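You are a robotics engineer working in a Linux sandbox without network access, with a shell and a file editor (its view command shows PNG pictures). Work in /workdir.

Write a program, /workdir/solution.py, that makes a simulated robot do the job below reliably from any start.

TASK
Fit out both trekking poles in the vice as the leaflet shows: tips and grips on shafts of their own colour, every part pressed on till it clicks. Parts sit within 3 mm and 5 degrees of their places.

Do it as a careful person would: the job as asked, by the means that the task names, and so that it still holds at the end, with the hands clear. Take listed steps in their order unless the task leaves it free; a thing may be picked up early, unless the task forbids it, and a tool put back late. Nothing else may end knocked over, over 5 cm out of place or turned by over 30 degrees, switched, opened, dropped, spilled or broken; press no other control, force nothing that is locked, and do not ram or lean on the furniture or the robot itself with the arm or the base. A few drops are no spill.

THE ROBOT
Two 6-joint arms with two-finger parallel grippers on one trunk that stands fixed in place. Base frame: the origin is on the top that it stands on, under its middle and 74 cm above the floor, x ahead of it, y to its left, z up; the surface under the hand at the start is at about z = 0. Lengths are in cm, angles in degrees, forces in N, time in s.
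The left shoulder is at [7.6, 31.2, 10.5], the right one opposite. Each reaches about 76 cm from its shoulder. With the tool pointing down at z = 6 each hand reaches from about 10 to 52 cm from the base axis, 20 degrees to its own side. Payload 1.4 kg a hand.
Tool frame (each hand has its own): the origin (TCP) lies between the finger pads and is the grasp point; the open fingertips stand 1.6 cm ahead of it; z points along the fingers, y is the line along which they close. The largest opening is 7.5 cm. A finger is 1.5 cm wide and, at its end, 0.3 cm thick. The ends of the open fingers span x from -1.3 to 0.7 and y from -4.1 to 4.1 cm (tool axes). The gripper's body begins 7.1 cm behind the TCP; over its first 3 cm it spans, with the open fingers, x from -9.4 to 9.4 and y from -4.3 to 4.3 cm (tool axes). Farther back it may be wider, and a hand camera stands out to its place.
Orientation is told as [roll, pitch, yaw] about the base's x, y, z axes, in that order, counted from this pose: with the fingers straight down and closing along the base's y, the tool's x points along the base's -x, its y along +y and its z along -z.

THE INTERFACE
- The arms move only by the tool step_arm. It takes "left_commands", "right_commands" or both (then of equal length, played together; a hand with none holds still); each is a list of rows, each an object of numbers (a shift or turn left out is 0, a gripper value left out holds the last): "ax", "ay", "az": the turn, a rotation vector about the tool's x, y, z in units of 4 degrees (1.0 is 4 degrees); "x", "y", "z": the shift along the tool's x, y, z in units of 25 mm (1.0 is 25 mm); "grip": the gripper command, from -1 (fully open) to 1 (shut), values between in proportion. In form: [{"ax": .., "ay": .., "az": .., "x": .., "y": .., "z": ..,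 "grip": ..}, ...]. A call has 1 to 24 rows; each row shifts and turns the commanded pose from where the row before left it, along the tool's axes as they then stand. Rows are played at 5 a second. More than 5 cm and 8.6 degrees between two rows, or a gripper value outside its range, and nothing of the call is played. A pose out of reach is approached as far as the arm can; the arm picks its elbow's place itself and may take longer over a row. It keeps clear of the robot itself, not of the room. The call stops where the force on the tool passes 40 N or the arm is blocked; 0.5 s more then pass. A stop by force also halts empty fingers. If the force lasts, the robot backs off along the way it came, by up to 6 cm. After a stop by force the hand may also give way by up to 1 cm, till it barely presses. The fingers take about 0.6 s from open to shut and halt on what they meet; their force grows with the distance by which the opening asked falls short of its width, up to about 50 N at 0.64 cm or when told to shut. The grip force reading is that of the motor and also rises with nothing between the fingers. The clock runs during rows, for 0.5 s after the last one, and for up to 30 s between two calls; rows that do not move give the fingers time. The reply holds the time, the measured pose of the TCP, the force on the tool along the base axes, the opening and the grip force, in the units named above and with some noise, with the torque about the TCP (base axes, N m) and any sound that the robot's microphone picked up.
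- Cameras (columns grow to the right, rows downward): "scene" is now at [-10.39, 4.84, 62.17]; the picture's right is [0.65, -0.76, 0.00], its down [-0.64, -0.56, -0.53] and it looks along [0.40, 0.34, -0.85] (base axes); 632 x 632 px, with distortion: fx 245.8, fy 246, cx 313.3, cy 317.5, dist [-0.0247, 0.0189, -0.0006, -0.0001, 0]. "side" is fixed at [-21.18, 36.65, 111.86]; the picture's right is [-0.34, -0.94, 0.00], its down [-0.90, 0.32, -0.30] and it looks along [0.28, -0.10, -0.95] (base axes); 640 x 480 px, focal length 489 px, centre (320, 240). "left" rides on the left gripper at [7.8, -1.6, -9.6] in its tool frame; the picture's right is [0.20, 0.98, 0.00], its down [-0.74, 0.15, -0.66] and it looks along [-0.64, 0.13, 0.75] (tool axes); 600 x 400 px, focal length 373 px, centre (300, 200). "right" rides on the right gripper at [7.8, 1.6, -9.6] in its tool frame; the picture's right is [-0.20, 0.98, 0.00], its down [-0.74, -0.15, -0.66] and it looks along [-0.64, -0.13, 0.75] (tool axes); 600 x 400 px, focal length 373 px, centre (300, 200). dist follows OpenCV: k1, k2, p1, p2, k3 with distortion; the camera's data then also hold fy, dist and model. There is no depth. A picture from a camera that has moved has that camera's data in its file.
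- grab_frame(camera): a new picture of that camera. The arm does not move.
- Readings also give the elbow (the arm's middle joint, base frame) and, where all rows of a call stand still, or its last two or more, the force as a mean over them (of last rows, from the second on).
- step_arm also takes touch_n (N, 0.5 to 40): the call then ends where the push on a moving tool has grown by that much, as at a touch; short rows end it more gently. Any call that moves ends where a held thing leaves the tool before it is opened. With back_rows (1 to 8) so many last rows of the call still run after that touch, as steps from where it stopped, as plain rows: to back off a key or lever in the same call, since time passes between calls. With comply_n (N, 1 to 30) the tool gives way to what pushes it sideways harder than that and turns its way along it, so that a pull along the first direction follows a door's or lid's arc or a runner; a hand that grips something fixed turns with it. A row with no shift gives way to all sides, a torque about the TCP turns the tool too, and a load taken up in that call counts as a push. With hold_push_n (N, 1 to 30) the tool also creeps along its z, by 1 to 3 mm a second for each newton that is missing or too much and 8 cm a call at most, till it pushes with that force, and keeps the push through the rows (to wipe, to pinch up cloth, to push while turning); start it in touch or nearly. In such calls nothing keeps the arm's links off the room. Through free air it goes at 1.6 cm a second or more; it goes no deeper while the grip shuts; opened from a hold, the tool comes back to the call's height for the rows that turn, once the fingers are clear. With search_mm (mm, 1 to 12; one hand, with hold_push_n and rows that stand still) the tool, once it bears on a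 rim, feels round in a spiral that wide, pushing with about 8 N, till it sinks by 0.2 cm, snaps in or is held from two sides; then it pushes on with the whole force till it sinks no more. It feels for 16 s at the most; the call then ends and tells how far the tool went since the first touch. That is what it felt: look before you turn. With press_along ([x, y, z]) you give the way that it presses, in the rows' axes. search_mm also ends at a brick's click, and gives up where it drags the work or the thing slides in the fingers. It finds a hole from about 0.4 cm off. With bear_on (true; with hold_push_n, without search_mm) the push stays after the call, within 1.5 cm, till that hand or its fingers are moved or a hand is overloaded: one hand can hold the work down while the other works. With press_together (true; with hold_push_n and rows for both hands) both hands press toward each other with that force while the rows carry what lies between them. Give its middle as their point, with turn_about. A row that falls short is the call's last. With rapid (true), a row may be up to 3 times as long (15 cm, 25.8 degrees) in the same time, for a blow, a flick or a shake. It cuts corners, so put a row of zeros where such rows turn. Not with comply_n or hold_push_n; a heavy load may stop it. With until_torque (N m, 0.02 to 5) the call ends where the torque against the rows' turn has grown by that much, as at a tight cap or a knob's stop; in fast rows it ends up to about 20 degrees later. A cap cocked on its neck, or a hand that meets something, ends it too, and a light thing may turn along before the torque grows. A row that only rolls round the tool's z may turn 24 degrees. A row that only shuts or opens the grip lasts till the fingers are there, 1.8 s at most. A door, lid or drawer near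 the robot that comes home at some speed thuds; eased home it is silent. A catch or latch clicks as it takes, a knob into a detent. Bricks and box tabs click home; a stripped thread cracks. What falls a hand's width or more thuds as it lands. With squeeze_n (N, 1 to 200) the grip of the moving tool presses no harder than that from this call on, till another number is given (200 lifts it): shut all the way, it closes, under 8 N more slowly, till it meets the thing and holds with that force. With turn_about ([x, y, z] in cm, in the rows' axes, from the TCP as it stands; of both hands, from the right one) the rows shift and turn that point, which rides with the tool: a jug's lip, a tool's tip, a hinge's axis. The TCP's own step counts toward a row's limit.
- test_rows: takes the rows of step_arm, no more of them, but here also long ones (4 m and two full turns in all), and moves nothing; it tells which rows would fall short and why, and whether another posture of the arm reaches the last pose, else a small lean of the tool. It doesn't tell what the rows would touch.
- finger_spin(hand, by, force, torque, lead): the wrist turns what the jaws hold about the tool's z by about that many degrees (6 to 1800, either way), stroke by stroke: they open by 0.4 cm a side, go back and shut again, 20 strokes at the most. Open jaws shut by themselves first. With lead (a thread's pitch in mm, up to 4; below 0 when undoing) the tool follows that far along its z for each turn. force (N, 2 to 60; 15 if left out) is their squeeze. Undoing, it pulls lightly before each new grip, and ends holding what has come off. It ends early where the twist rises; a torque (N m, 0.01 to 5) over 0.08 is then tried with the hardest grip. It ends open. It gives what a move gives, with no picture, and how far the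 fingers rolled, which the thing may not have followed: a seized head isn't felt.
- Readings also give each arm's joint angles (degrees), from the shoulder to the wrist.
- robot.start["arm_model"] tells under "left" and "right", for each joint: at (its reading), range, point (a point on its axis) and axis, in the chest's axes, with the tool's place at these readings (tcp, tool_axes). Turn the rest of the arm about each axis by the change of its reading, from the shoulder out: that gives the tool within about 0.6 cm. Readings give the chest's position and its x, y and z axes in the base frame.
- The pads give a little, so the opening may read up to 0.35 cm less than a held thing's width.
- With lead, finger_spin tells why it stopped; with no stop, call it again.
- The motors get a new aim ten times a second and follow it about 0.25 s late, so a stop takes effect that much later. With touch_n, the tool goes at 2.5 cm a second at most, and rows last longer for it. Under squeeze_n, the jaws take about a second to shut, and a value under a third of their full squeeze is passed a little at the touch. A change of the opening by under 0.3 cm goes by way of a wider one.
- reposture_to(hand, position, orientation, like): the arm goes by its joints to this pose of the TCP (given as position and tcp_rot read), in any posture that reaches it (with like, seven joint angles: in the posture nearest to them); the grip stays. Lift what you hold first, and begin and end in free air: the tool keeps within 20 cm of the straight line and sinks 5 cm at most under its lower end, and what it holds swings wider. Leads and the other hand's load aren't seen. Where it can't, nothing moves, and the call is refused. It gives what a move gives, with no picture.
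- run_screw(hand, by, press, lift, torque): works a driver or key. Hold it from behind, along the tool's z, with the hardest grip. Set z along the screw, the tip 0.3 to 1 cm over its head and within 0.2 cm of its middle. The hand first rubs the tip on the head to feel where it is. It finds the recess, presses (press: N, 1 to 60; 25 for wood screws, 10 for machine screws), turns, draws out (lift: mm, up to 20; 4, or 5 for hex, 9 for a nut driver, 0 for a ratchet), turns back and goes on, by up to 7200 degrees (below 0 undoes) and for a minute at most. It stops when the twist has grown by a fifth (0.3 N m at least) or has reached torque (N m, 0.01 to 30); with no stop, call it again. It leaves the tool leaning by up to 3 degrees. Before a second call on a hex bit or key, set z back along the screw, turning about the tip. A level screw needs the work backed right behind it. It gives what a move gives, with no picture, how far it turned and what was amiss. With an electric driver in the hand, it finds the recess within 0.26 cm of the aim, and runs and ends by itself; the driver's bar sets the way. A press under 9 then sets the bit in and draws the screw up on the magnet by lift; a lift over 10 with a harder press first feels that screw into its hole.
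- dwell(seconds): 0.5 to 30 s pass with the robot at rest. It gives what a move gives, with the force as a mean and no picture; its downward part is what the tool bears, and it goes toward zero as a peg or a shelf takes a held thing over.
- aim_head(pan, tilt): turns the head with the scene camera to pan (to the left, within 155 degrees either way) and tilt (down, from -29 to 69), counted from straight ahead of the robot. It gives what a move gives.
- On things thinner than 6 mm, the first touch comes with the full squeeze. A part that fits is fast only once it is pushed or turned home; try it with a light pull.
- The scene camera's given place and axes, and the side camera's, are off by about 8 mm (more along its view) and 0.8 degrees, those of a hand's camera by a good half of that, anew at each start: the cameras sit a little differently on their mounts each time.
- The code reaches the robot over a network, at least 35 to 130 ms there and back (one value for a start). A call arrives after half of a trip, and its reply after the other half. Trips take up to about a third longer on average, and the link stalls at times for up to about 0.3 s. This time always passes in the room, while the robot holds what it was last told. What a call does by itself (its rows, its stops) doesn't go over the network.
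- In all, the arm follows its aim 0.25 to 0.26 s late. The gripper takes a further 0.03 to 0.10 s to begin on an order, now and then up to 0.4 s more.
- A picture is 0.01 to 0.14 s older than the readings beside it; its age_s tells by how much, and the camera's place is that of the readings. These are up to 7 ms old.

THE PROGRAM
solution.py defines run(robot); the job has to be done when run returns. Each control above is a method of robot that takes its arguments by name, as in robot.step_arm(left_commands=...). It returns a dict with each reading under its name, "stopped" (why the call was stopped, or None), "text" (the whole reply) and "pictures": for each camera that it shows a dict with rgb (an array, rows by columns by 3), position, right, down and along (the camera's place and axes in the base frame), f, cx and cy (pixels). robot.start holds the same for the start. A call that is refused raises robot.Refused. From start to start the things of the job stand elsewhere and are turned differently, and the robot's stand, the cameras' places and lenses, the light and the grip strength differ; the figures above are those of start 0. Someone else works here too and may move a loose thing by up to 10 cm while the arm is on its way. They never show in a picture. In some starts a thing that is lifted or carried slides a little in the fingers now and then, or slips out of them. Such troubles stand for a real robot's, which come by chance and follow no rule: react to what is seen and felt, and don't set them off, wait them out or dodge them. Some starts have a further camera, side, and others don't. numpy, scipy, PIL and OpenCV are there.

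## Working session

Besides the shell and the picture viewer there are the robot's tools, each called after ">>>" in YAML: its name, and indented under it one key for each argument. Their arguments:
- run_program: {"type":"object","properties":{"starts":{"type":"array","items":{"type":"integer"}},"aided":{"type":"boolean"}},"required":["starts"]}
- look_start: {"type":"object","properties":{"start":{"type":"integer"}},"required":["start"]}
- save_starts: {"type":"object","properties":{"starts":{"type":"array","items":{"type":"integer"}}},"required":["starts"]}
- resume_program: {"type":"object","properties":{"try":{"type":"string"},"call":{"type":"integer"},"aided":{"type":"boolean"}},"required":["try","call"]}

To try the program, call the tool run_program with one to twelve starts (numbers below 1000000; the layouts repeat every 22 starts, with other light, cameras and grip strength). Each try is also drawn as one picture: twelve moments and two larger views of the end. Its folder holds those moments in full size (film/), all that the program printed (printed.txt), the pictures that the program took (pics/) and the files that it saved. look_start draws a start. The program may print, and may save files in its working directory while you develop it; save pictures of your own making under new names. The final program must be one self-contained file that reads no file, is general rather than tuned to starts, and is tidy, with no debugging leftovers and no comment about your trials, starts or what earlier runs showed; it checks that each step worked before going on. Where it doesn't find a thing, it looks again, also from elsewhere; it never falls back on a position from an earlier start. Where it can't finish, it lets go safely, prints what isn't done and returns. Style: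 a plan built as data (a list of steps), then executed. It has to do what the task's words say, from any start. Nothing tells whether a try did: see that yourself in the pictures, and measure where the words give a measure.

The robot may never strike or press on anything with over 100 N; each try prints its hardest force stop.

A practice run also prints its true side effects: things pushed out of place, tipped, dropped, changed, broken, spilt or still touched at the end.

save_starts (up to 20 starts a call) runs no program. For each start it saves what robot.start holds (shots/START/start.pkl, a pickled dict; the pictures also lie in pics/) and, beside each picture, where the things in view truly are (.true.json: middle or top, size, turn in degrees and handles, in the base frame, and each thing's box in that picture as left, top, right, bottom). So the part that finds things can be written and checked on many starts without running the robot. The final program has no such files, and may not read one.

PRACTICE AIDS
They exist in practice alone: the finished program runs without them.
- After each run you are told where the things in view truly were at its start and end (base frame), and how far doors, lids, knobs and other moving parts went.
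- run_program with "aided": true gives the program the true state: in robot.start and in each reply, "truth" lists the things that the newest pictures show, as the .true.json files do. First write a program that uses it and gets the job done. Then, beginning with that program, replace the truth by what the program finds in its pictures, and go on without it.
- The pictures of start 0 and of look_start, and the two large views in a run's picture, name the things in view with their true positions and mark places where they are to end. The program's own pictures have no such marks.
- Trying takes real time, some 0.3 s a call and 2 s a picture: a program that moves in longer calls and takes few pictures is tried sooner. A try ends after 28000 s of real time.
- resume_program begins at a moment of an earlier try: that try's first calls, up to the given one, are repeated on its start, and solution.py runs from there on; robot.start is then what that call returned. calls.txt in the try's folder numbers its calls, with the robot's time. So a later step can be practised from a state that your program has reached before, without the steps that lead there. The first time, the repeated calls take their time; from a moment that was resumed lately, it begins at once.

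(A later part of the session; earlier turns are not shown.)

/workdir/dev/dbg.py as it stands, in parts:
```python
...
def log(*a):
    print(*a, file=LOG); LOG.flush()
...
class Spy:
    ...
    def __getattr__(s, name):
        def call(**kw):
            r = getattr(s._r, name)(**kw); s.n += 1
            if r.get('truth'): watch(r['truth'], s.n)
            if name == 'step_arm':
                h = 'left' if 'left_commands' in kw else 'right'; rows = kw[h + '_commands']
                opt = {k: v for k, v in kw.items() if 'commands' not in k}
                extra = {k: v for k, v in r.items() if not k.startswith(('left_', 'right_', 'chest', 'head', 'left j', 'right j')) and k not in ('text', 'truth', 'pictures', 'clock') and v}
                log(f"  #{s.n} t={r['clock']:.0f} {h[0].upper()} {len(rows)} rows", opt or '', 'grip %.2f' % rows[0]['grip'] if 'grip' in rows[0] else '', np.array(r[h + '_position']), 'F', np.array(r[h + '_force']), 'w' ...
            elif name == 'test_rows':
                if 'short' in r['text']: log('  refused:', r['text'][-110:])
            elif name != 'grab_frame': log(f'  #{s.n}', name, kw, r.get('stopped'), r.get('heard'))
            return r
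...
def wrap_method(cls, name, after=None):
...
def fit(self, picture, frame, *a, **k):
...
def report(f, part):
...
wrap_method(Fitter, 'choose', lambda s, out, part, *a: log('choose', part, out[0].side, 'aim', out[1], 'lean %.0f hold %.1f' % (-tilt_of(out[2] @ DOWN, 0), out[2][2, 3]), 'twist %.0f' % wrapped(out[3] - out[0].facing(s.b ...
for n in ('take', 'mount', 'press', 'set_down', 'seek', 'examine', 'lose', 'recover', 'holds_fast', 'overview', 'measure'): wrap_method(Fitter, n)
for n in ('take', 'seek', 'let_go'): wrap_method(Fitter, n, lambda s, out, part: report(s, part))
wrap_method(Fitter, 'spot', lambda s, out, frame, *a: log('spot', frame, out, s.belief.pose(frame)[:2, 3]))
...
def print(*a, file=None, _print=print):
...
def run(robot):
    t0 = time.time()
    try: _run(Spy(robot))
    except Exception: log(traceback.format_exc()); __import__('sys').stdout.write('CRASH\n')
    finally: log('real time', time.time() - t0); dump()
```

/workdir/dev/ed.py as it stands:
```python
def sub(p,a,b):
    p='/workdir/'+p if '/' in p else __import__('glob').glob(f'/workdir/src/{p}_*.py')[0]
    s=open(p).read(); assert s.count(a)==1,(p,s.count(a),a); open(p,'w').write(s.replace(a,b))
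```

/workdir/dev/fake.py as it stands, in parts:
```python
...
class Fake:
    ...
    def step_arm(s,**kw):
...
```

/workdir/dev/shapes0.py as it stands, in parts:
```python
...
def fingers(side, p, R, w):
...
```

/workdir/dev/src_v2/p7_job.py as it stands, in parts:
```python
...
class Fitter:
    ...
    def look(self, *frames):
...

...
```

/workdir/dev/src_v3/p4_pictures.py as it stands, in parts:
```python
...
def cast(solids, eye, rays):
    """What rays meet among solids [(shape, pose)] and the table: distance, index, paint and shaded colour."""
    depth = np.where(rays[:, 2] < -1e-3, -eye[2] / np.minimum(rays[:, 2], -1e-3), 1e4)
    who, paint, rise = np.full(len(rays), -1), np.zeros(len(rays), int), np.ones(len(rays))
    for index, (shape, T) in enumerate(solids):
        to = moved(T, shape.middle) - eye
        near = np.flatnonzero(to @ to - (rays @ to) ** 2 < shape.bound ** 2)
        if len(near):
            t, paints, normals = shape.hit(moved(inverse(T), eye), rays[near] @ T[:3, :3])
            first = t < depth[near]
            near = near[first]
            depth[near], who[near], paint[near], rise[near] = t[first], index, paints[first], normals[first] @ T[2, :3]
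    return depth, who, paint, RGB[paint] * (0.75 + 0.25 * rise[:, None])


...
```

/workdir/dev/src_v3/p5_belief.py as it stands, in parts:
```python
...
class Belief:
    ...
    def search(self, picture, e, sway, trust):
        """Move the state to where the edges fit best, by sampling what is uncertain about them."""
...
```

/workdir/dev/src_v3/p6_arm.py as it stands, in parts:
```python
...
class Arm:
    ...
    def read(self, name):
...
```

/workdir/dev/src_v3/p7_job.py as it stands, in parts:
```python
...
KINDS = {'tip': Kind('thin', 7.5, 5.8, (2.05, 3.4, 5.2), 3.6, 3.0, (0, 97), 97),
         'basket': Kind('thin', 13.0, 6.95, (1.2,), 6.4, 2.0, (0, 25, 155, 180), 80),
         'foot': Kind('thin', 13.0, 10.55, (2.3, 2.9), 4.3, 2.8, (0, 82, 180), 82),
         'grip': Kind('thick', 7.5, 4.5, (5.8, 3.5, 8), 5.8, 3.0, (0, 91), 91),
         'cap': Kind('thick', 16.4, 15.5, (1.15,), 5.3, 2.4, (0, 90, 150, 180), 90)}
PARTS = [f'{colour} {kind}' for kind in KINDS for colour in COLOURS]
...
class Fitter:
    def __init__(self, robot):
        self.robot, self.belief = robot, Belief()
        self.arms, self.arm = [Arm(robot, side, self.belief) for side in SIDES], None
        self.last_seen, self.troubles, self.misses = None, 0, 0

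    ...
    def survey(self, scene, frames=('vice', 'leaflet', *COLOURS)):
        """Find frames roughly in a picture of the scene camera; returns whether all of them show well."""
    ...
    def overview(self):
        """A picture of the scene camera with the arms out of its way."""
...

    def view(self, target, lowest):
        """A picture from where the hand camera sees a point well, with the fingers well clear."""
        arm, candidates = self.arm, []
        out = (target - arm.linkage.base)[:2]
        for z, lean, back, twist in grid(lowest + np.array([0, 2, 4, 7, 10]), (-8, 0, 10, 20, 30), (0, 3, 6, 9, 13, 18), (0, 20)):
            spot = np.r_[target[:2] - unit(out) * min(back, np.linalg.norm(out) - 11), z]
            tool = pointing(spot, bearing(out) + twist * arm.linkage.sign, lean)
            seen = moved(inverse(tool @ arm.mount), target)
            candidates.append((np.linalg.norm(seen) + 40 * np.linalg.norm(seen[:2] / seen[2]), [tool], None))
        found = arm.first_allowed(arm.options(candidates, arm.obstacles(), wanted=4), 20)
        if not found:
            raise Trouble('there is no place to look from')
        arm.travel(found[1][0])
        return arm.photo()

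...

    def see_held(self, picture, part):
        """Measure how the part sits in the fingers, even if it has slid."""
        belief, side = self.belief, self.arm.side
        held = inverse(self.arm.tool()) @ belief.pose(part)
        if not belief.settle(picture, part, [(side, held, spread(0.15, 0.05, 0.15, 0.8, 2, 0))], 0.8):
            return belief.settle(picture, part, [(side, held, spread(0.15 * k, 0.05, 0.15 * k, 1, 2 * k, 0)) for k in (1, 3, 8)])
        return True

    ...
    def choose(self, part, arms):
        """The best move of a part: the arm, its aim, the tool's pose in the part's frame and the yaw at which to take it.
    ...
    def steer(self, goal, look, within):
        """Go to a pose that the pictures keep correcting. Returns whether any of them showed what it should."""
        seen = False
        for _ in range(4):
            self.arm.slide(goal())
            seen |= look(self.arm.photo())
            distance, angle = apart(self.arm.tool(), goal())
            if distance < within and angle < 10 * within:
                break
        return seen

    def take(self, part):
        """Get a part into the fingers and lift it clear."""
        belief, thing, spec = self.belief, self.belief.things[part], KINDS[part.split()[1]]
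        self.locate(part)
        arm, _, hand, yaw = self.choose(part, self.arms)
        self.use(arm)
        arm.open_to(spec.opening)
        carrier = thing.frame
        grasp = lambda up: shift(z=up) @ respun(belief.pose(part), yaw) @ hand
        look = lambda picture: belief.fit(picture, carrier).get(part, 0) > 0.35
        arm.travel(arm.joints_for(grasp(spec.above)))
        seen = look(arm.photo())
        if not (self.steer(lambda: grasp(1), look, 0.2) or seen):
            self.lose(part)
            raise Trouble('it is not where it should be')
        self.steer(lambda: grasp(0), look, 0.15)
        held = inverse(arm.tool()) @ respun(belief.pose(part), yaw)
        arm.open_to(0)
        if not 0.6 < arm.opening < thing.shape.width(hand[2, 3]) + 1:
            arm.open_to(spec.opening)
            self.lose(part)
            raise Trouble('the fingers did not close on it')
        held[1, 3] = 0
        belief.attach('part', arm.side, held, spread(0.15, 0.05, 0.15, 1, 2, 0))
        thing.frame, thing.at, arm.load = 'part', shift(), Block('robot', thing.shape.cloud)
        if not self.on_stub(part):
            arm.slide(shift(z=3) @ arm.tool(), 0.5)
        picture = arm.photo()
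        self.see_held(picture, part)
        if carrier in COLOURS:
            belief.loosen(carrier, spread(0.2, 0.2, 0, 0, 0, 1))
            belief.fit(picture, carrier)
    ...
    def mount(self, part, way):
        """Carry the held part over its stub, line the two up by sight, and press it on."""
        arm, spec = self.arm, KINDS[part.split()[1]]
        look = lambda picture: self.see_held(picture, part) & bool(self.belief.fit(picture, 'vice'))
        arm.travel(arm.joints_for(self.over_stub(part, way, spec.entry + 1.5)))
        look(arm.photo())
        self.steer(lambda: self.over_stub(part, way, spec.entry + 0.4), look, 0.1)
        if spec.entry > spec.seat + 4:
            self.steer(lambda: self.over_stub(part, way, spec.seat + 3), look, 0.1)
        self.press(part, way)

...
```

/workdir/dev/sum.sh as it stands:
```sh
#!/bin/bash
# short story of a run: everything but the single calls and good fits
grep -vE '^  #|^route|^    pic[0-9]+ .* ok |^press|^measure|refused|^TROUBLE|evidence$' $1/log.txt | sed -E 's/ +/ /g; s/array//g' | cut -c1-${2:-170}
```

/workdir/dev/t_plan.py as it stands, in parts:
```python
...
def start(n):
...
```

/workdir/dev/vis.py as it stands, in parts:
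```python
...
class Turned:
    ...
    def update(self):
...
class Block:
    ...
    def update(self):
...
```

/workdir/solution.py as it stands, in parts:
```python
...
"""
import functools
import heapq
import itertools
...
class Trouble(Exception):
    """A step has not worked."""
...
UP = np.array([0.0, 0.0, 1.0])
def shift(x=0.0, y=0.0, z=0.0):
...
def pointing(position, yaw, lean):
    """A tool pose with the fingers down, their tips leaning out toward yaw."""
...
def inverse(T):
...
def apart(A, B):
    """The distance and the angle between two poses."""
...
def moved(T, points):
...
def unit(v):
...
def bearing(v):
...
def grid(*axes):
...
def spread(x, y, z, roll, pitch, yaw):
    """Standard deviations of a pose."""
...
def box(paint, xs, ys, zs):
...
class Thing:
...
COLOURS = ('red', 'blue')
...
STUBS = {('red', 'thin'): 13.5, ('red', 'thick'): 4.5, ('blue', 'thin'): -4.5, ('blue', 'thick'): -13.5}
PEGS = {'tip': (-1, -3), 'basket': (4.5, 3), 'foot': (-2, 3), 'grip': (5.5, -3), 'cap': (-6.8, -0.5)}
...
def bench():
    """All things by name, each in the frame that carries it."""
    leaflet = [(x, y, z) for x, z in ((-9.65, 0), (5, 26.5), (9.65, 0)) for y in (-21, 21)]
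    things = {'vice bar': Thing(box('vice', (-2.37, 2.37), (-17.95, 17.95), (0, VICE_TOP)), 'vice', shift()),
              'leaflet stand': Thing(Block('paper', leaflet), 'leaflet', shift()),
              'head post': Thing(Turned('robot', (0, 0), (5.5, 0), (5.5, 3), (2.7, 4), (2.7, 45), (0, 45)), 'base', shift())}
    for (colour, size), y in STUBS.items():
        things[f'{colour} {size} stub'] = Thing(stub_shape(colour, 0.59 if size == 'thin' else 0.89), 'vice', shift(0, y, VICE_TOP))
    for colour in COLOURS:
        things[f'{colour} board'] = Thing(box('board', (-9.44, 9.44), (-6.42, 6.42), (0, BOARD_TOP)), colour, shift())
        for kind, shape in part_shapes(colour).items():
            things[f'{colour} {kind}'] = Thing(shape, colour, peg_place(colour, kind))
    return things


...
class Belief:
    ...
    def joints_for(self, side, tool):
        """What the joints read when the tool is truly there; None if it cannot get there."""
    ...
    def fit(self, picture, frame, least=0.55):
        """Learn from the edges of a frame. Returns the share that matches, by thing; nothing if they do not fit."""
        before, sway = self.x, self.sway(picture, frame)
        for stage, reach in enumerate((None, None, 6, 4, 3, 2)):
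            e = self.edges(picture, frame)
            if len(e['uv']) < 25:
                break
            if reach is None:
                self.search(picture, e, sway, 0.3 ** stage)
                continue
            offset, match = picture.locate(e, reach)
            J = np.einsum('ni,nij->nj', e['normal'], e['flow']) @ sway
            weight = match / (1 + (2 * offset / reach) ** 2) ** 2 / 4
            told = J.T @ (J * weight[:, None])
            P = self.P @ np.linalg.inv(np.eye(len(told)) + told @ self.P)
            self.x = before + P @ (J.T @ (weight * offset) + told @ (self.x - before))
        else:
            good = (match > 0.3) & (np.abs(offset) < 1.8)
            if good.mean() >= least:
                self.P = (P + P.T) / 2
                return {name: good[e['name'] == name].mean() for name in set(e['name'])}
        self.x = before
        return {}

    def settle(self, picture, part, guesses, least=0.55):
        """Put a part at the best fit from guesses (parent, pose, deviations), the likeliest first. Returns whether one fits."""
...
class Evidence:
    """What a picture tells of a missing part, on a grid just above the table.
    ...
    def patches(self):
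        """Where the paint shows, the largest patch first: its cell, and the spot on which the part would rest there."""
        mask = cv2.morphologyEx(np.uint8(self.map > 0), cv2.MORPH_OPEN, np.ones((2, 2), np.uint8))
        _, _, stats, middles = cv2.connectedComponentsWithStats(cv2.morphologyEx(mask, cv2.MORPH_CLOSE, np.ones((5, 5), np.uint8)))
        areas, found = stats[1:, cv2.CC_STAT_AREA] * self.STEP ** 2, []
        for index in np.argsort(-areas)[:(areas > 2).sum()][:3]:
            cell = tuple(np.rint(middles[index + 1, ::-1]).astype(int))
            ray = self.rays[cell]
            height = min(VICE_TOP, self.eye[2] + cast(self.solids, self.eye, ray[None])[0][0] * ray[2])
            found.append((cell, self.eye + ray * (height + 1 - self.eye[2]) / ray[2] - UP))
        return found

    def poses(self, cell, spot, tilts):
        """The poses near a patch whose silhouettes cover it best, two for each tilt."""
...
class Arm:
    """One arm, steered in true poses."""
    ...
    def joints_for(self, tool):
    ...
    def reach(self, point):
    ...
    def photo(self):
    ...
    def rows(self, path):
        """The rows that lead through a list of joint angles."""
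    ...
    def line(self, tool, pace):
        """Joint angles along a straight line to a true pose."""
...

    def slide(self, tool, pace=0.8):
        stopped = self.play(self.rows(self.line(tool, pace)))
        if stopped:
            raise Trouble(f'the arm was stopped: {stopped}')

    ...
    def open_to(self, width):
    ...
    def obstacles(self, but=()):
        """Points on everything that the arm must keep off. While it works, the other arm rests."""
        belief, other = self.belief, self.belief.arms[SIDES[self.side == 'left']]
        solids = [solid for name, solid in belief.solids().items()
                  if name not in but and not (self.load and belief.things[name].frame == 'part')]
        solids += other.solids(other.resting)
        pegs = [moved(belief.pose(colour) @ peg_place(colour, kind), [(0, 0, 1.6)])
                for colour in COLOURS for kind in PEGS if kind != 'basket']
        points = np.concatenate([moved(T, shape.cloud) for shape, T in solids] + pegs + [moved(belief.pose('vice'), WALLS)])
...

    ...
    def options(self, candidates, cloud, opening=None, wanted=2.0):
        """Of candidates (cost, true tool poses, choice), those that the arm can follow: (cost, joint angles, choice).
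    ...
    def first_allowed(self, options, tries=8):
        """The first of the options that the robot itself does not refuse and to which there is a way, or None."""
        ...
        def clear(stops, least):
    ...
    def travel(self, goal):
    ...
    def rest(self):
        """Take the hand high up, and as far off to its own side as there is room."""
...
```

View /workdir/dev/m0.png

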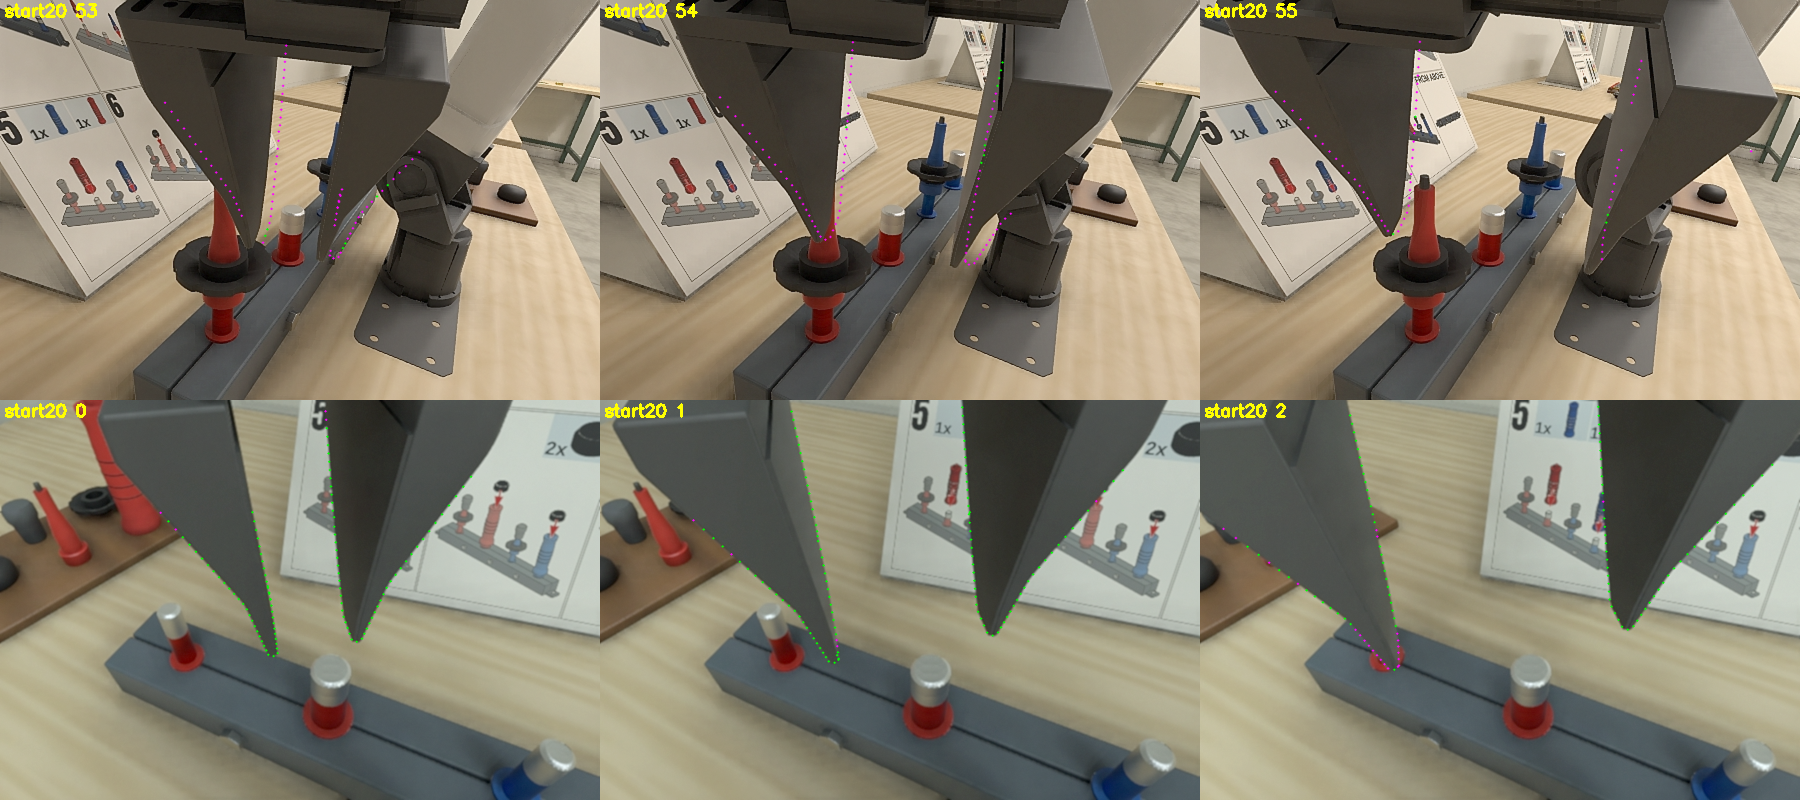

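```bash
cd /workdir && export OMP_NUM_THREADS=1 && python3 - <<'E'
exec(open('dev/ed.py').read())
sub('p4','''    """What rays meet among solids [(shape, pose)] and the table: distance, index, paint and shaded colour."""
''','''    """What rays meet among solids [(shape, pose)] and the table: distance, index, paint and shaded colour.

    They pass through what is right at the eye, which is the camera's own housing.
    """
''')
sub('p4','first = t < depth[near]','first = (t < depth[near]) & (t > 3)')
E
python3 dev/t_f.py
```

```text
2.47
[ 0.24 -0.39 -0.55] [ 0.17 -0.03  0.  ] 82 0.9634146341463414
[ 0.29 -0.41 -0.63] [ 0.19 -0.02 -0.01] 82 0.9634146341463414
{np.str_('left 0'): np.float64(1.0), np.str_('left 3'): np.float64(0.8947368421052632), np.str_('left 1'): np.float64(1.0), np.str_('left 4'): np.float64(0.85)} [ 0.25 -0.47 -0.63] [ 0.21 -0.11 -0.24]
4.96
[ 0.22 -0.43 -0.49] [-0.08  0.04  0.02] 87 0.9540229885057471
[ 0.18 -0.46 -0.47] [-0.06  0.02  0.01] 87 0.9655172413793104
{np.str_('left 0'): np.float64(0.9166666666666666), np.str_('left 3'): np.float64(0.96), np.str_('left 1'): np.float64(1.0), np.str_('left 4'): np.float64(0.9333333333333333)} [ 0.26 -0.44 -0.63] [ 0.28 -0.18 -0.17]
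7.48
[ 0.22 -0.35 -0.37] [-0.06 -0.07  0.2 ] 49 0.9795918367346939
[ 0.2  -0.38 -0.45] [-0.07 -0.08  0.22] 50 0.98
{np.str_('left 0'): np.float64(1.0), np.str_('left 3'): np.float64(1.0), np.str_('left 1'): np.float64(0.9473684210526315), np.str_('left 4'): np.float64(0.5)} [ 0.29 -0.45 -0.66] [ 0.24 -0.21 -0.13]
```

View /workdir/dev/m0.png

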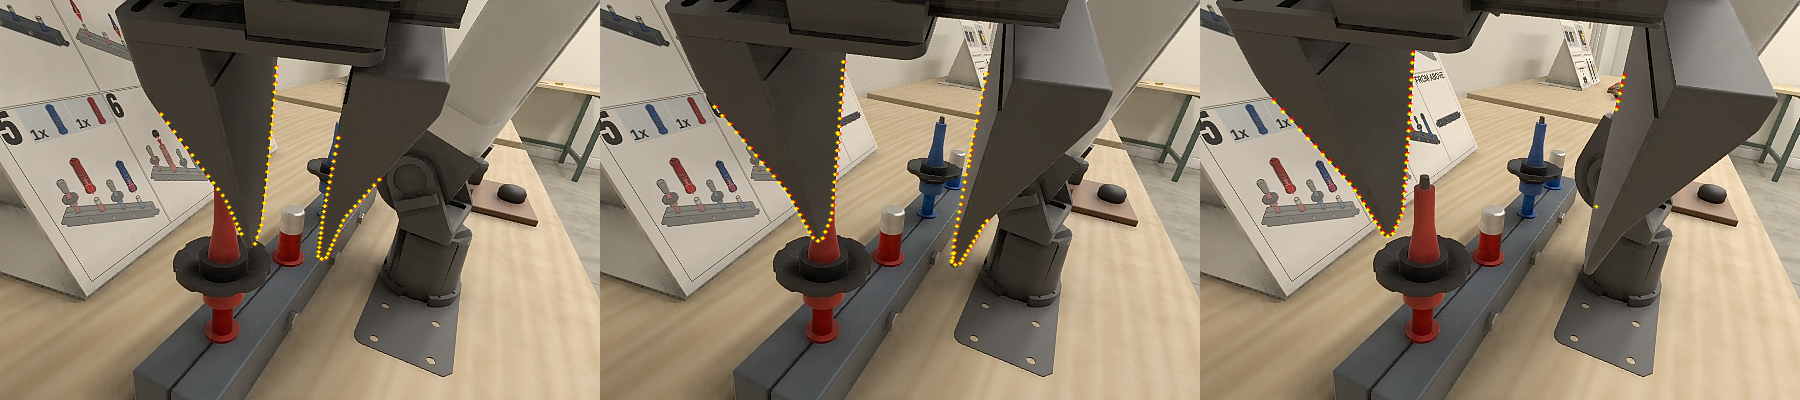

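```bash
cd /workdir && python3 - <<'E'
import glob,re,numpy as np
for f in sorted(glob.glob('runs/01[34]*/log.txt')):
    st=None;F=[];D=[];last=None
    for l in open(f):
        if not l.startswith(' '): 
            w=l.split()[0]
            if w in('take','mount','press'): st=w
        m=re.search(r'F \[([^\]]*)\]',l)
        if m:
            v=np.array(m.group(1).split(),float)
            if st!='press' and 'grip' not in l:
                F.append(np.linalg.norm(v))
            last=v
    if F: print(f[5:18],np.percentile(F,[50,90,99,100]).round(1))
E
grep -h touch_n runs/014_start10/log.txt | head -12 | cut -c1-220
```

```text
013_start10/l [1.6 3.  3.1 3.1]
013_start11/l [1.2 1.9 2.5 2.6]
013_start13/l [1.8 2.6 4.2 4.6]
013_start15/l [1.2 2.9 3.7 3.8]
013_start16/l [2.  3.1 5.1 5.5]
013_start17/l [1.7 2.7 3.5 3.7]
013_start18/l [1.7 3.3 3.6 3.7]
013_start20/l [4.6 4.9 5.  5. ]
013_start4/lo [1.5 2.5 3.9 4.2]
013_start5/lo [1.9 3.2 4.4 4.4]
013_start6/lo [2.1 3.1 3.8 3.9]
013_start9/lo [1.3 2.  2.5 2.6]
014_start10/l [1.7 3.3 4.8 6.6]
014_start15/l [1.7 2.9 6.  7.6]
014_start20/l [1.6 3.2 5.5 6.2]
014_start9/lo [1.7 3.7 6.8 7.6]
  #103 t=125 L 10 rows {'touch_n': 12}  [16.   35.38 11.61] F [-0.7 -3.4  8.4] w 0.94 56.0 
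  #136 t=189 L 10 rows {'touch_n': 12}  [15.62 19.54  9.31] F [-0.9  0.   1.1] w 1.51 56.3 {'stopped': "stopped in row 10 (left hand): the force on the tool changed by as much as was asked; the commanded pose now lies on
  #176 t=255 L 14 rows {'touch_n': 12}  [16.22 35.47  9.49] F [ 1.3  1.3 -0.6] w 4.96 56.2 
  #212 t=329 L 14 rows {'touch_n': 12}  [15.68 19.48  9.26] F [-0.1 -0.5  1.9] w 4.72 55.8 
  #245 t=381 L 13 rows {'touch_n': 12}  [16.13 35.45 13.76] F [ 0.6 -0.8  1.2] w 2.41 56.3 
  #279 t=435 L 13 rows {'touch_n': 12}  [15.58 19.64 13.78] F [ 1.3 -0.5  0.9] w 2.44 56.2 
  #314 t=494 L 16 rows {'touch_n': 12}  [15.34 27.31 11.3 ] F [0.7 0.9 0.4] w 3.05 55.9 
  #346 t=543 L 16 rows {'touch_n': 12}  [15.87 11.04 11.32] F [ 0.6 -1.5  1.1] w 3.01 56.3 
  #410 t=604 L 6 rows {'touch_n': 12}  [15.54 27.28 16.97] F [ 1.1 -0.8  0.9] w 3.45 55.8 
  #443 t=645 L 6 rows {'touch_n': 12}  [16.07 11.11 17.47] F [-0.6 -1.6  1.4] w 3.45 56.0 
```

```bash
cd /workdir && export OMP_NUM_THREADS=1 && python3 - <<'E'
exec(open('dev/ed.py').read())
sub('p3','''    for (colour, size), y in STUBS.items():
''','''    for end in (1, -1):
        things[f'vice tab {end}'] = Thing(box('vice', (-1.18, 1.18), (17.95 * end, 20.15 * end), (0, 0.45)), 'vice', shift())
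    for (colour, size), y in STUBS.items():
''')
sub('p5','''        """Learn from the edges of a frame. Returns the share that matches, by thing; nothing if they do not fit."""''',
'''        """Learn from the edges of a frame. Returns the share that matches, for each thing in plain view; nothing if they do not fit."""''')
sub('p5',"for name in set(e['name'])}","for name in set(e['name']) if (e['name'] == name).sum() >= 20}")
sub('p6','''    def slide(self, tool, pace=0.8):
        stopped = self.play(self.rows(self.line(tool, pace)))
''','''    def slide(self, tool, pace=0.8, **options):
        stopped = self.play(self.rows(self.line(tool, pace)), **options)
''')
sub('p6',"for colour in COLOURS for kind in PEGS if kind != 'basket']","for colour in COLOURS for kind in ('tip', 'grip', 'cap')]")
sub('p1','import functools\n','import contextlib\nimport functools\n')
s=open('src/p7_job.py').read()
a=s.index('    def view(self, target, lowest):'); b=s.index('    def see_held(self')
s=s[:a]+'''    def view(self, target, lowest, twists=(0, 20)):
        """A picture from where the hand camera sees a point well, with the fingers well clear."""
        arm, candidates = self.arm, []
        out = (target - arm.linkage.base)[:2]
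        for z, lean, back, twist in grid(lowest + np.array([0, 2, 4, 7, 10]), (-8, 0, 10, 20, 30), (0, 3, 6, 9, 13, 18), twists):
            spot = np.r_[target[:2] - unit(out) * min(back, np.linalg.norm(out) - 11), z]
            tool = pointing(spot, bearing(out) + twist * arm.linkage.sign, lean)
            seen = moved(inverse(tool @ arm.mount), target)
            candidates.append((np.linalg.norm(seen) + 40 * np.linalg.norm(seen[:2] / seen[2]), [tool], None))
        found = arm.first_allowed(arm.options(candidates, arm.obstacles(), wanted=4), 20)
        if not found:
            raise Trouble('there is no place to look from')
        arm.travel(found[1][0])
        return arm.photo()

    def lose(self, part):
        self.last_seen[part] = self.belief.pose(part)[:3, 3] * (1, 1, 0)
        self.belief.things[part].frame = 'lost'

    def check(self, picture, frame):
        """Fit a frame and return how well its things show; it is a trouble if a board lacks one of its parts."""
        shares = self.belief.fit(picture, frame)
        if np.median([*shares.values()] or [0]) < 0.45:
            return {}
        for part in PARTS:
            if frame in COLOURS and shares.get(part, 1) < 0.2:
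                self.lose(part)
                raise Trouble(f'the {part} has been moved')
        return shares

    def measure(self, frame, target, lowest):
        """Look at a point of the vice or a board and fit that frame; where it is not as thought, find it again."""
        belief = self.belief
        for attempt in range(3):
            picture = self.view(moved(belief.pose(frame), target), lowest + 4 * attempt)
            if self.check(picture, frame):
                return
            x, y, _ = belief.pose(frame)[:3, 3]
            if self.spot(frame, picture, belief.pose(picture.camera), (x - 13, x + 13, y - 13, y + 13)) and self.check(picture, frame):
                return
            self.survey(self.overview(), [frame])
        raise Trouble(f'the {frame} frame is not to be found')

    def use(self, arm):
        """Make an arm the working one; the first time, tune its joints on the vice and its camera on its fingers."""
        if self.arm not in (None, arm):
            self.arm.rest()
        self.arm = arm
        if arm.tuned:
            return
        target = 0, np.clip(moved(inverse(self.belief.pose('vice')), arm.linkage.base)[1], -13, 13) - 7 * arm.linkage.sign, 4
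        for lowest in (20, 13):
            self.measure('vice', target, lowest)
            for width in (3, 7.5):
                arm.open_to(width)
                arm.tuned |= bool(self.belief.fit(arm.photo(), arm.side))
        if not arm.tuned:
            raise Trouble('the camera does not see the fingers')

    def examine(self, part, spot, lowest):
        """Look for a lost part around a spot. Returns the picture and what it tells."""
        self.use(min(self.arms, key=lambda arm: abs(arm.reach(spot) - 22) + 15 * (arm is not self.arm)))
        self.arm.open_to(7.5)
        picture = self.view(spot + UP, lowest)
        for frame in ('vice', *COLOURS):
            self.belief.fit(picture, frame)
        return picture, Evidence(self.belief, picture, self.belief.things[part].shape)

    def haunts(self, part):
        """Yields spots at which to look for a lost part: where it was, what the scene camera hints at, and all around."""
        last = self.last_seen[part]
        yield last
        yield from (spot for _, spot in Evidence(self.belief, self.overview(), self.belief.things[part].shape).patches()[:3])
        spots = moved(self.belief.pose('vice'), grid((-15, 0, 15), np.arange(-56, 57, 14), (0,)))
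        yield from sorted(spots, key=lambda spot: np.linalg.norm(spot - last))

    def confirm(self, part):
        """Look at a loose part afresh and from the side; returns whether it lies as thought. If not, it is lost."""
        pose, shape = self.belief.pose(part), self.belief.things[part].shape
        for twists in ((-35, 50), (0, 20)):
            picture = self.view(moved(pose, shape.middle), moved(pose, shape.cloud)[:, 2].max() + 5, twists)
            if self.belief.settle(picture, part, [('base', pose, spread(0.35, 0.35, 0.2, 3, 3, 3))], 0.7):
                return True
        self.belief.things[part].frame = 'lost'
        return False

    def seek_on_stub(self, part):
        """See whether a part that was lost near its stub has dropped onto it."""
        belief, spec, stub = self.belief, KINDS[part.split()[1]], self.stub(part)
        if np.linalg.norm((stub - self.last_seen[part])[:2]) > 3:
            return False
        picture = self.view(np.r_[stub[:2], spec.seat + 2], spec.entry + belief.things[part].shape.top + 2)
        belief.fit(picture, 'vice')
        heights = np.arange(spec.seat, spec.entry + 0.5, 1.0)
        return belief.settle(picture, part, [('base', shift(*stub[:2], z), spread(0.15, 0.15, 0.5, 3, 3, 0)) for z in heights], 0.65)

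    def seek(self, part, haunts):
        """Look around some spots for a lost part, and see how it lies; returns whether it is found."""
        shape, tilts, begun = self.belief.things[part].shape, KINDS[part.split()[1]].rests, len(self.hints)
        tried = lambda spot, hints: sum(np.linalg.norm((spot - hint)[:2]) < 3 for hint in hints)
        for haunt in haunts:
            with contextlib.suppress(Trouble):
                spots = [spot for _, spot in self.examine(part, haunt, 17)[1].patches() if tried(spot, self.hints[begun:]) < 2]
                for hint in sorted(spots, key=lambda spot: np.linalg.norm(spot - haunt) + 20 * tried(spot, self.hints))[:3]:
                    self.hints.append(hint)
                    picture, evidence = self.examine(part, hint, hint[2] + max(shape.top, 4) + 5)
                    guesses = [('base', pose, spread(0.3, 0.3, 0.25, 6, 6, 6)) for cell, spot in evidence.patches()
                               if np.linalg.norm(spot - hint) < 5 for pose in evidence.poses(cell, spot, tilts)]
                    if self.belief.settle(picture, part, guesses, 0.65) and self.confirm(part):
                        return True
        return False

    def locate(self, part):
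        """See that a part is where it is thought to be, or else find it; first find what else has been moved."""
        belief, thing = self.belief, self.belief.things[part]
        for other in [name for name in self.last_seen if name != part and belief.things[name].frame == 'lost']:
            found = self.seek(other, [self.last_seen[other]])
            belief.things[other].at, belief.things[other].frame = (belief.pose(other), 'base') if found else (shift(), 'missing')
        if thing.frame in COLOURS:
            self.use(self.choose(part, self.arms)[0])
            return self.measure(thing.frame, thing.at[:3, 3] / 2, 17)
        if thing.frame in ('part', 'base'):
            self.last_seen[part] = belief.pose(part)[:3, 3] * (1, 1, 0)
            if self.confirm(part):
                return
        for colour in COLOURS:
            if np.linalg.norm(belief.pose(colour)[:3, 3] - self.last_seen[part]) < 11:
                self.measure(colour, UP, 17)
        if not (self.seek_on_stub(part) or self.seek(part, self.haunts(part))):
            raise Trouble('it is nowhere to be seen')

'''+s[b:]
open('src/p7_job.py','w').write(s)
sub('p7','self.last_seen, self.troubles, self.misses = None, 0, 0','self.last_seen, self.hints, self.troubles, self.misses = {}, [], 0, 0')
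sub('p7','''        """Go to a pose that the pictures keep correcting. Returns whether any of them showed what it should."""
        seen = False
        for _ in range(4):
            self.arm.slide(goal())
            seen |= look(self.arm.photo())
            distance, angle = apart(self.arm.tool(), goal())
            if distance < within and angle < 10 * within:
                break
        return seen
''','''        """Go gently to a pose that the pictures keep correcting."""
        for _ in range(4):
            self.arm.slide(goal(), touch_n=15)
            look(self.arm.photo())
            distance, angle = apart(self.arm.tool(), goal())
            if distance < within and angle < 10 * within:
                return
''')
sub('p7','''        look = lambda picture: belief.fit(picture, carrier).get(part, 0) > 0.35
        arm.travel(arm.joints_for(grasp(spec.above)))
        seen = look(arm.photo())
        if not (self.steer(lambda: grasp(1), look, 0.2) or seen):
            self.lose(part)
            raise Trouble('it is not where it should be')
''','''        look = lambda picture: self.check(picture, carrier)
        arm.travel(arm.joints_for(grasp(spec.above)))
        if not look(arm.photo()):
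            self.lose(part)
            raise Trouble('it is not where it should be')
        self.steer(lambda: grasp(1), look, 0.2)
''')
sub('p7','''        held[1, 3] = 0
''','''        held[1, 3], self.hints = 0, []
''')
sub('p7',"look = lambda picture: self.see_held(picture, part) & bool(self.belief.fit(picture, 'vice'))","look = lambda picture: (self.see_held(picture, part), self.belief.fit(picture, 'vice'))")
sub('p7',"spread(0.15, 0.05, 0.15, 0.8, 2, 0))], 0.8)","spread(0.15, 0.05, 0.15, 0.8, 2, 0))], 0.72)")
sub('p5b','''for index in np.argsort(-areas)[:(areas > 2).sum()][:3]:''','''for index in np.argsort(-areas)[:(areas > 2).sum()][:6]:''')

sub('dev/dbg.py',"""            r = getattr(s._r, name)(**kw); s.n += 1
""","""            if name == 'step_arm' and DROP.get('now'):
                DROP['now'] = False; key = [k for k in kw if 'commands' in k][0]; rows = [dict(r) for r in kw[key]]
                k = int(RNG.integers(0, max(1, len(rows) - 2))); rows = rows[:k + 2]; rows[k]['grip'] = float(np.clip(1 - (DROP['width'] + 1.5) / 3.75, -1, 1))
                s._r.step_arm(**{key: rows + [{}]}); s.n += 1; kw = {key: [{'grip': 1.0}]}; log('INJECTED DROP at row', k)
            r = getattr(s._r, name)(**kw); s.n += 1
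""")
sub('dev/dbg.py',"for n in ('take', 'mount', 'press', 'set_down', 'seek', 'examine', 'lose', 'recover', 'holds_fast', 'overview', 'measure'): wrap_method(Fitter, n)\nfor n in ('take', 'seek', 'let_go'): wrap_method(Fitter, n, lambda s, out, part: report(s, part))",
"""for n in ('take', 'mount', 'press', 'set_down', 'seek', 'confirm', 'examine', 'lose', 'recover', 'holds_fast', 'overview', 'measure'): wrap_method(Fitter, n)
for n in ('take', 'let_go'): wrap_method(Fitter, n, lambda s, out, part: report(s, part))
for n in ('confirm', 'seek_on_stub'): wrap_method(Fitter, n, lambda s, out, part: out and report(s, part))
DROP = {}; RNG = np.random.default_rng(0)
_play = Arm.play
def play(self, rows, **options):
    part = next((p for p in PARTS if self.belief.things[p].frame == 'part'), None)
    if self.load and part in DROP and 'grip' not in rows[0]:
        DROP[part] -= 1
        if DROP[part] < 0: del DROP[part]; DROP.update(now=True, width=self.opening)
    return _play(self, rows, **options)
Arm.play = play""")
sub('dev/dbg.py',"""    t0 = time.time()
""","""    t0 = time.time(); global RNG
    RNG = np.random.default_rng(int(robot.start['pictures']['scene']['rgb'].astype(int).sum()) + SALT)
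    for p in PARTS:
        if RNG.random() < CHANCE.get(p.split()[1], 0): DROP[p] = int(RNG.choice([0, 1, 1, 2, 2, 2, 3, 3, 4]))
    log('DROPS', DROP)
""")
E
cat > dev/build.sh <<'E'
#!/bin/bash
# dev build: $1 = python dict of drop chances by kind, $2 = salt
cd /workdir; { cat src/p*.py; echo; echo "CHANCE = ${1:-dict()}; SALT = ${2:-0}"; cat dev/dbg.py; } > solution.py; python3 -m pyflakes solution.py 2>/dev/null | head; python3 -c "import ast;ast.parse(open('/workdir/solution.py').read())"
E
chmod +x dev/build.sh dev/sum.sh; dev/build.sh "dict(tip=.5,basket=.5,foot=.5,grip=.5,cap=.5)"
```

```text
(no output)
```

>>> run_program:
  starts: [15,19,21,12]
  aided: true

```text
start 15: the program ran to its end; ended at 1138 s after 566 calls; force stops 0; side effects: none; picture: runs/015_start15/film.png
truly, at the start (base frame, cm): red pole tip middle [21.7, 13.8, 4.6], turned -98.0 degrees; mud basket middle [28.0, 19.0, 1.8], turned -98.0 degrees; rubber foot middle [21.5, 19.9, 2.8], turned -98.0 degrees; red pole grip middle [28.1, 13.0, 7.0], turned -98.0 degrees; grip cap middle [16.3, 17.1, 2.0], turned -98.0 degrees; blue pole tip middle [3.1, -46.5, 4.6], turned -81.0 degrees; mud basket middle [9.4, -51.5, 1.8], turned -81.0 degrees; rubber foot middle [3.0, -52.5, 2.8], turned -81.0 degrees; blue pole grip middle [9.5, -45.5, 7.0], turned -81.0 degrees; grip cap middle [-2.3, -49.8, 2.0], turned -81.0 degrees; leaflet middle [39.0, -28.0, 13.3], turned -81.0 degrees; left peg board middle [23.1, 16.7, 1.3], turned -98.0 degrees; right peg board middle [4.5, -49.3, 1.3], turned -81.0 degrees
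truly, at the end (base frame, cm): red pole tip middle [16.1, -3.5, 9.4], turned 25.0 degrees; mud basket middle [33.3, 2.4, 0.8], turned -78.0 degrees; rubber foot middle [21.4, 19.5, 2.8], turned -97.0 degrees; red pole grip middle [28.1, 12.7, 7.0], turned -97.0 degrees; grip cap middle [16.2, 16.7, 2.0], turned -97.0 degrees; blue pole tip middle [16.0, -21.5, 9.4], turned 177.0 degrees; mud basket middle [9.4, -51.5, 1.8], turned -81.0 degrees; rubber foot middle [3.0, -52.5, 2.8], turned -81.0 degrees; blue pole grip middle [9.5, -45.5, 7.0], turned -81.0 degrees; grip cap middle [-2.3, -49.8, 2.0], turned -81.0 degrees; leaflet middle [39.0, -28.0, 13.3], turned -81.0 degrees; left peg board middle [23.0, 16.3, 1.3], turned -97.0 degrees; right peg board middle [4.5, -49.3, 1.3], turned -81.0 degrees

start 19: the program ran to its end; ended at 765 s after 453 calls; force stops 1, the hardest at 44 N; side effects: trek grip red is still touched; picture: runs/015_start19/film.png
truly, at the start (base frame, cm): red pole tip middle [4.8, 48.6, 4.6], turned -76.0 degrees; mud basket middle [8.7, 55.7, 1.8], turned -76.0 degrees; rubber foot middle [2.4, 54.1, 2.8], turned -76.0 degrees; red pole grip middle [11.1, 50.1, 7.0], turned -76.0 degrees; grip cap middle [-1.4, 49.6, 2.0], turned -76.0 degrees; blue pole tip middle [21.6, -5.5, 4.6], turned -93.0 degrees; mud basket middle [26.8, -11.7, 1.8], turned -93.0 degrees; rubber foot middle [20.3, -11.4, 2.8], turned -93.0 degrees; blue pole grip middle [28.1, -5.7, 7.0], turned -93.0 degrees; grip cap middle [15.7, -7.7, 2.0], turned -93.0 degrees; leaflet middle [44.5, 31.9, 13.3], turned -107.0 degrees; right peg board middle [22.5, -8.5, 1.3], turned -93.0 degrees; left peg board middle [5.1, 51.7,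 1.3], turned -76.0 degrees
truly, at the end (base frame, cm): red pole tip middle [16.0, 36.6, 9.5], turned -169.0 degrees; mud basket middle [16.0, 36.5, 7.9], turned -90.0 degrees; rubber foot middle [16.1, 36.6, 12.5], turned -134.0 degrees; red pole grip middle [21.2, 41.8, 15.7], turned -105.0 degrees; grip cap middle [4.0, 48.1, 2.0], turned -84.0 degrees; blue pole tip middle [16.1, 18.4, 9.4], turned -9.0 degrees; mud basket middle [16.0, 18.5, 7.8], turned -18.0 degrees; rubber foot middle [16.2, 18.3, 12.4], turned -70.0 degrees; blue pole grip middle [28.1, -5.7, 7.0], turned -93.0 degrees; grip cap middle [15.7, -7.7, 2.0], turned -93.0 degrees; left peg board middle [10.7, 49.3, 1.3], turned -84.0 degrees; leaflet middle [44.5, 31.9, 13.3], turned -107.0 degrees; right peg board middle [22.4, -8.5, 1.3], turned -93.0 degrees

start 21: the program ran to its end; ended at 1283 s after 838 calls; force stops 1, the hardest at 52 N; side effects: trek cap red is still touched; picture: runs/015_start21/film.png
truly, at the start (base frame, cm): red pole tip middle [26.3, 8.4, 4.6], turned -76.0 degrees; mud basket middle [30.3, 15.5, 1.8], turned -76.0 degrees; rubber foot middle [23.9, 14.0, 2.8], turned -76.0 degrees; red pole grip middle [32.6, 9.9, 7.0], turned -76.0 degrees; grip cap middle [20.1, 9.4, 2.0], turned -76.0 degrees; blue pole tip middle [5.6, -45.0, 4.6], turned -84.0 degrees; mud basket middle [11.7, -50.4, 1.8], turned -84.0 degrees; rubber foot middle [5.2, -51.0, 2.8], turned -84.0 degrees; blue pole grip middle [12.1, -44.3, 7.0], turned -84.0 degrees; grip cap middle [0.1, -48.0, 2.0], turned -84.0 degrees; leaflet middle [38.7, -24.4, 13.3], turned -81.0 degrees; left peg board middle [26.6, 11.5, 1.3], turned -76.0 degrees; right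 peg board middle [6.9, -47.9, 1.3], turned -84.0 degrees
truly, at the end (base frame, cm): red pole tip middle [16.0, -3.5, 9.4], turned -20.0 degrees; mud basket middle [16.0, -3.5, 7.8], turned 137.0 degrees; rubber foot middle [16.1, -3.5, 12.4], turned -75.0 degrees; red pole grip middle [16.0, -12.5, 10.5], turned -66.0 degrees; grip cap middle [24.7, -33.4, 21.1], turned 113.0 degrees; blue pole tip middle [16.0, -21.5, 9.4], turned 93.0 degrees; mud basket middle [16.0, -21.5, 7.8], turned 3.0 degrees; rubber foot middle [16.0, -21.6, 12.4], turned 25.0 degrees; blue pole grip middle [16.0, -30.5, 10.5], turned -1.0 degrees; grip cap middle [0.0, -48.0, 2.0], turned -84.0 degrees; leaflet middle [38.9, -24.3, 13.3], turned -81.0 degrees; left peg board middle [26.6, 11.5, 1.3], turned -76.0 degrees; right peg board middle [6.9, -47.9, 1.3], turned -84.0 degrees

start 12: the program ran to its end; ended at 980 s after 612 calls; force stops 0; side effects: none; picture: runs/015_start12/film.png
truly, at the start (base frame, cm): red pole tip middle [8.7, 52.9, 4.6], turned -71.0 degrees; mud basket middle [12.0, 60.4, 1.8], turned -71.0 degrees; rubber foot middle [5.8, 58.3, 2.8], turned -71.0 degrees; red pole grip middle [14.8, 55.0, 7.0], turned -71.0 degrees; grip cap middle [2.4, 53.4, 2.0], turned -71.0 degrees; blue pole tip middle [15.3, -8.0, 4.6], turned -89.0 degrees; mud basket middle [20.8, -14.0, 1.8], turned -89.0 degrees; rubber foot middle [14.3, -14.0, 2.8], turned -89.0 degrees; blue pole grip middle [21.8, -7.9, 7.0], turned -89.0 degrees; grip cap middle [9.5, -10.6, 2.0], turned -89.0 degrees; leaflet middle [40.8, 21.5, 13.3], turned -105.0 degrees; right peg board middle [16.3, -11.0, 1.3], turned -89.0 degrees; left peg board middle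 [8.6, 56.1, 1.3], turned -71.0 degrees
truly, at the end (base frame, cm): red pole tip middle [16.0, 36.5, 9.4], turned -157.0 degrees; mud basket middle [16.0, 36.5, 7.9], turned -89.0 degrees; rubber foot middle [16.1, 36.6, 12.5], turned -129.0 degrees; red pole grip middle [16.0, 27.5, 10.5], turned -59.0 degrees; grip cap middle [16.0, 27.5, 16.5], turned 174.0 degrees; blue pole tip middle [16.0, 18.4, 9.5], turned -10.0 degrees; mud basket middle [16.0, 18.5, 7.9], turned -57.0 degrees; rubber foot middle [16.1, 18.3, 12.5], turned -64.0 degrees; blue pole grip middle [16.0, 9.5, 10.5], turned 149.0 degrees; grip cap middle [16.0, 9.5, 16.5], turned -75.0 degrees; left peg board middle [8.6, 56.1, 1.3], turned -71.0 degrees; leaflet middle [40.8, 21.4, 13.3], turned -105.0 degrees; right peg board middle [16.9, -9.2, 1.3], turned -94.0 degrees
```

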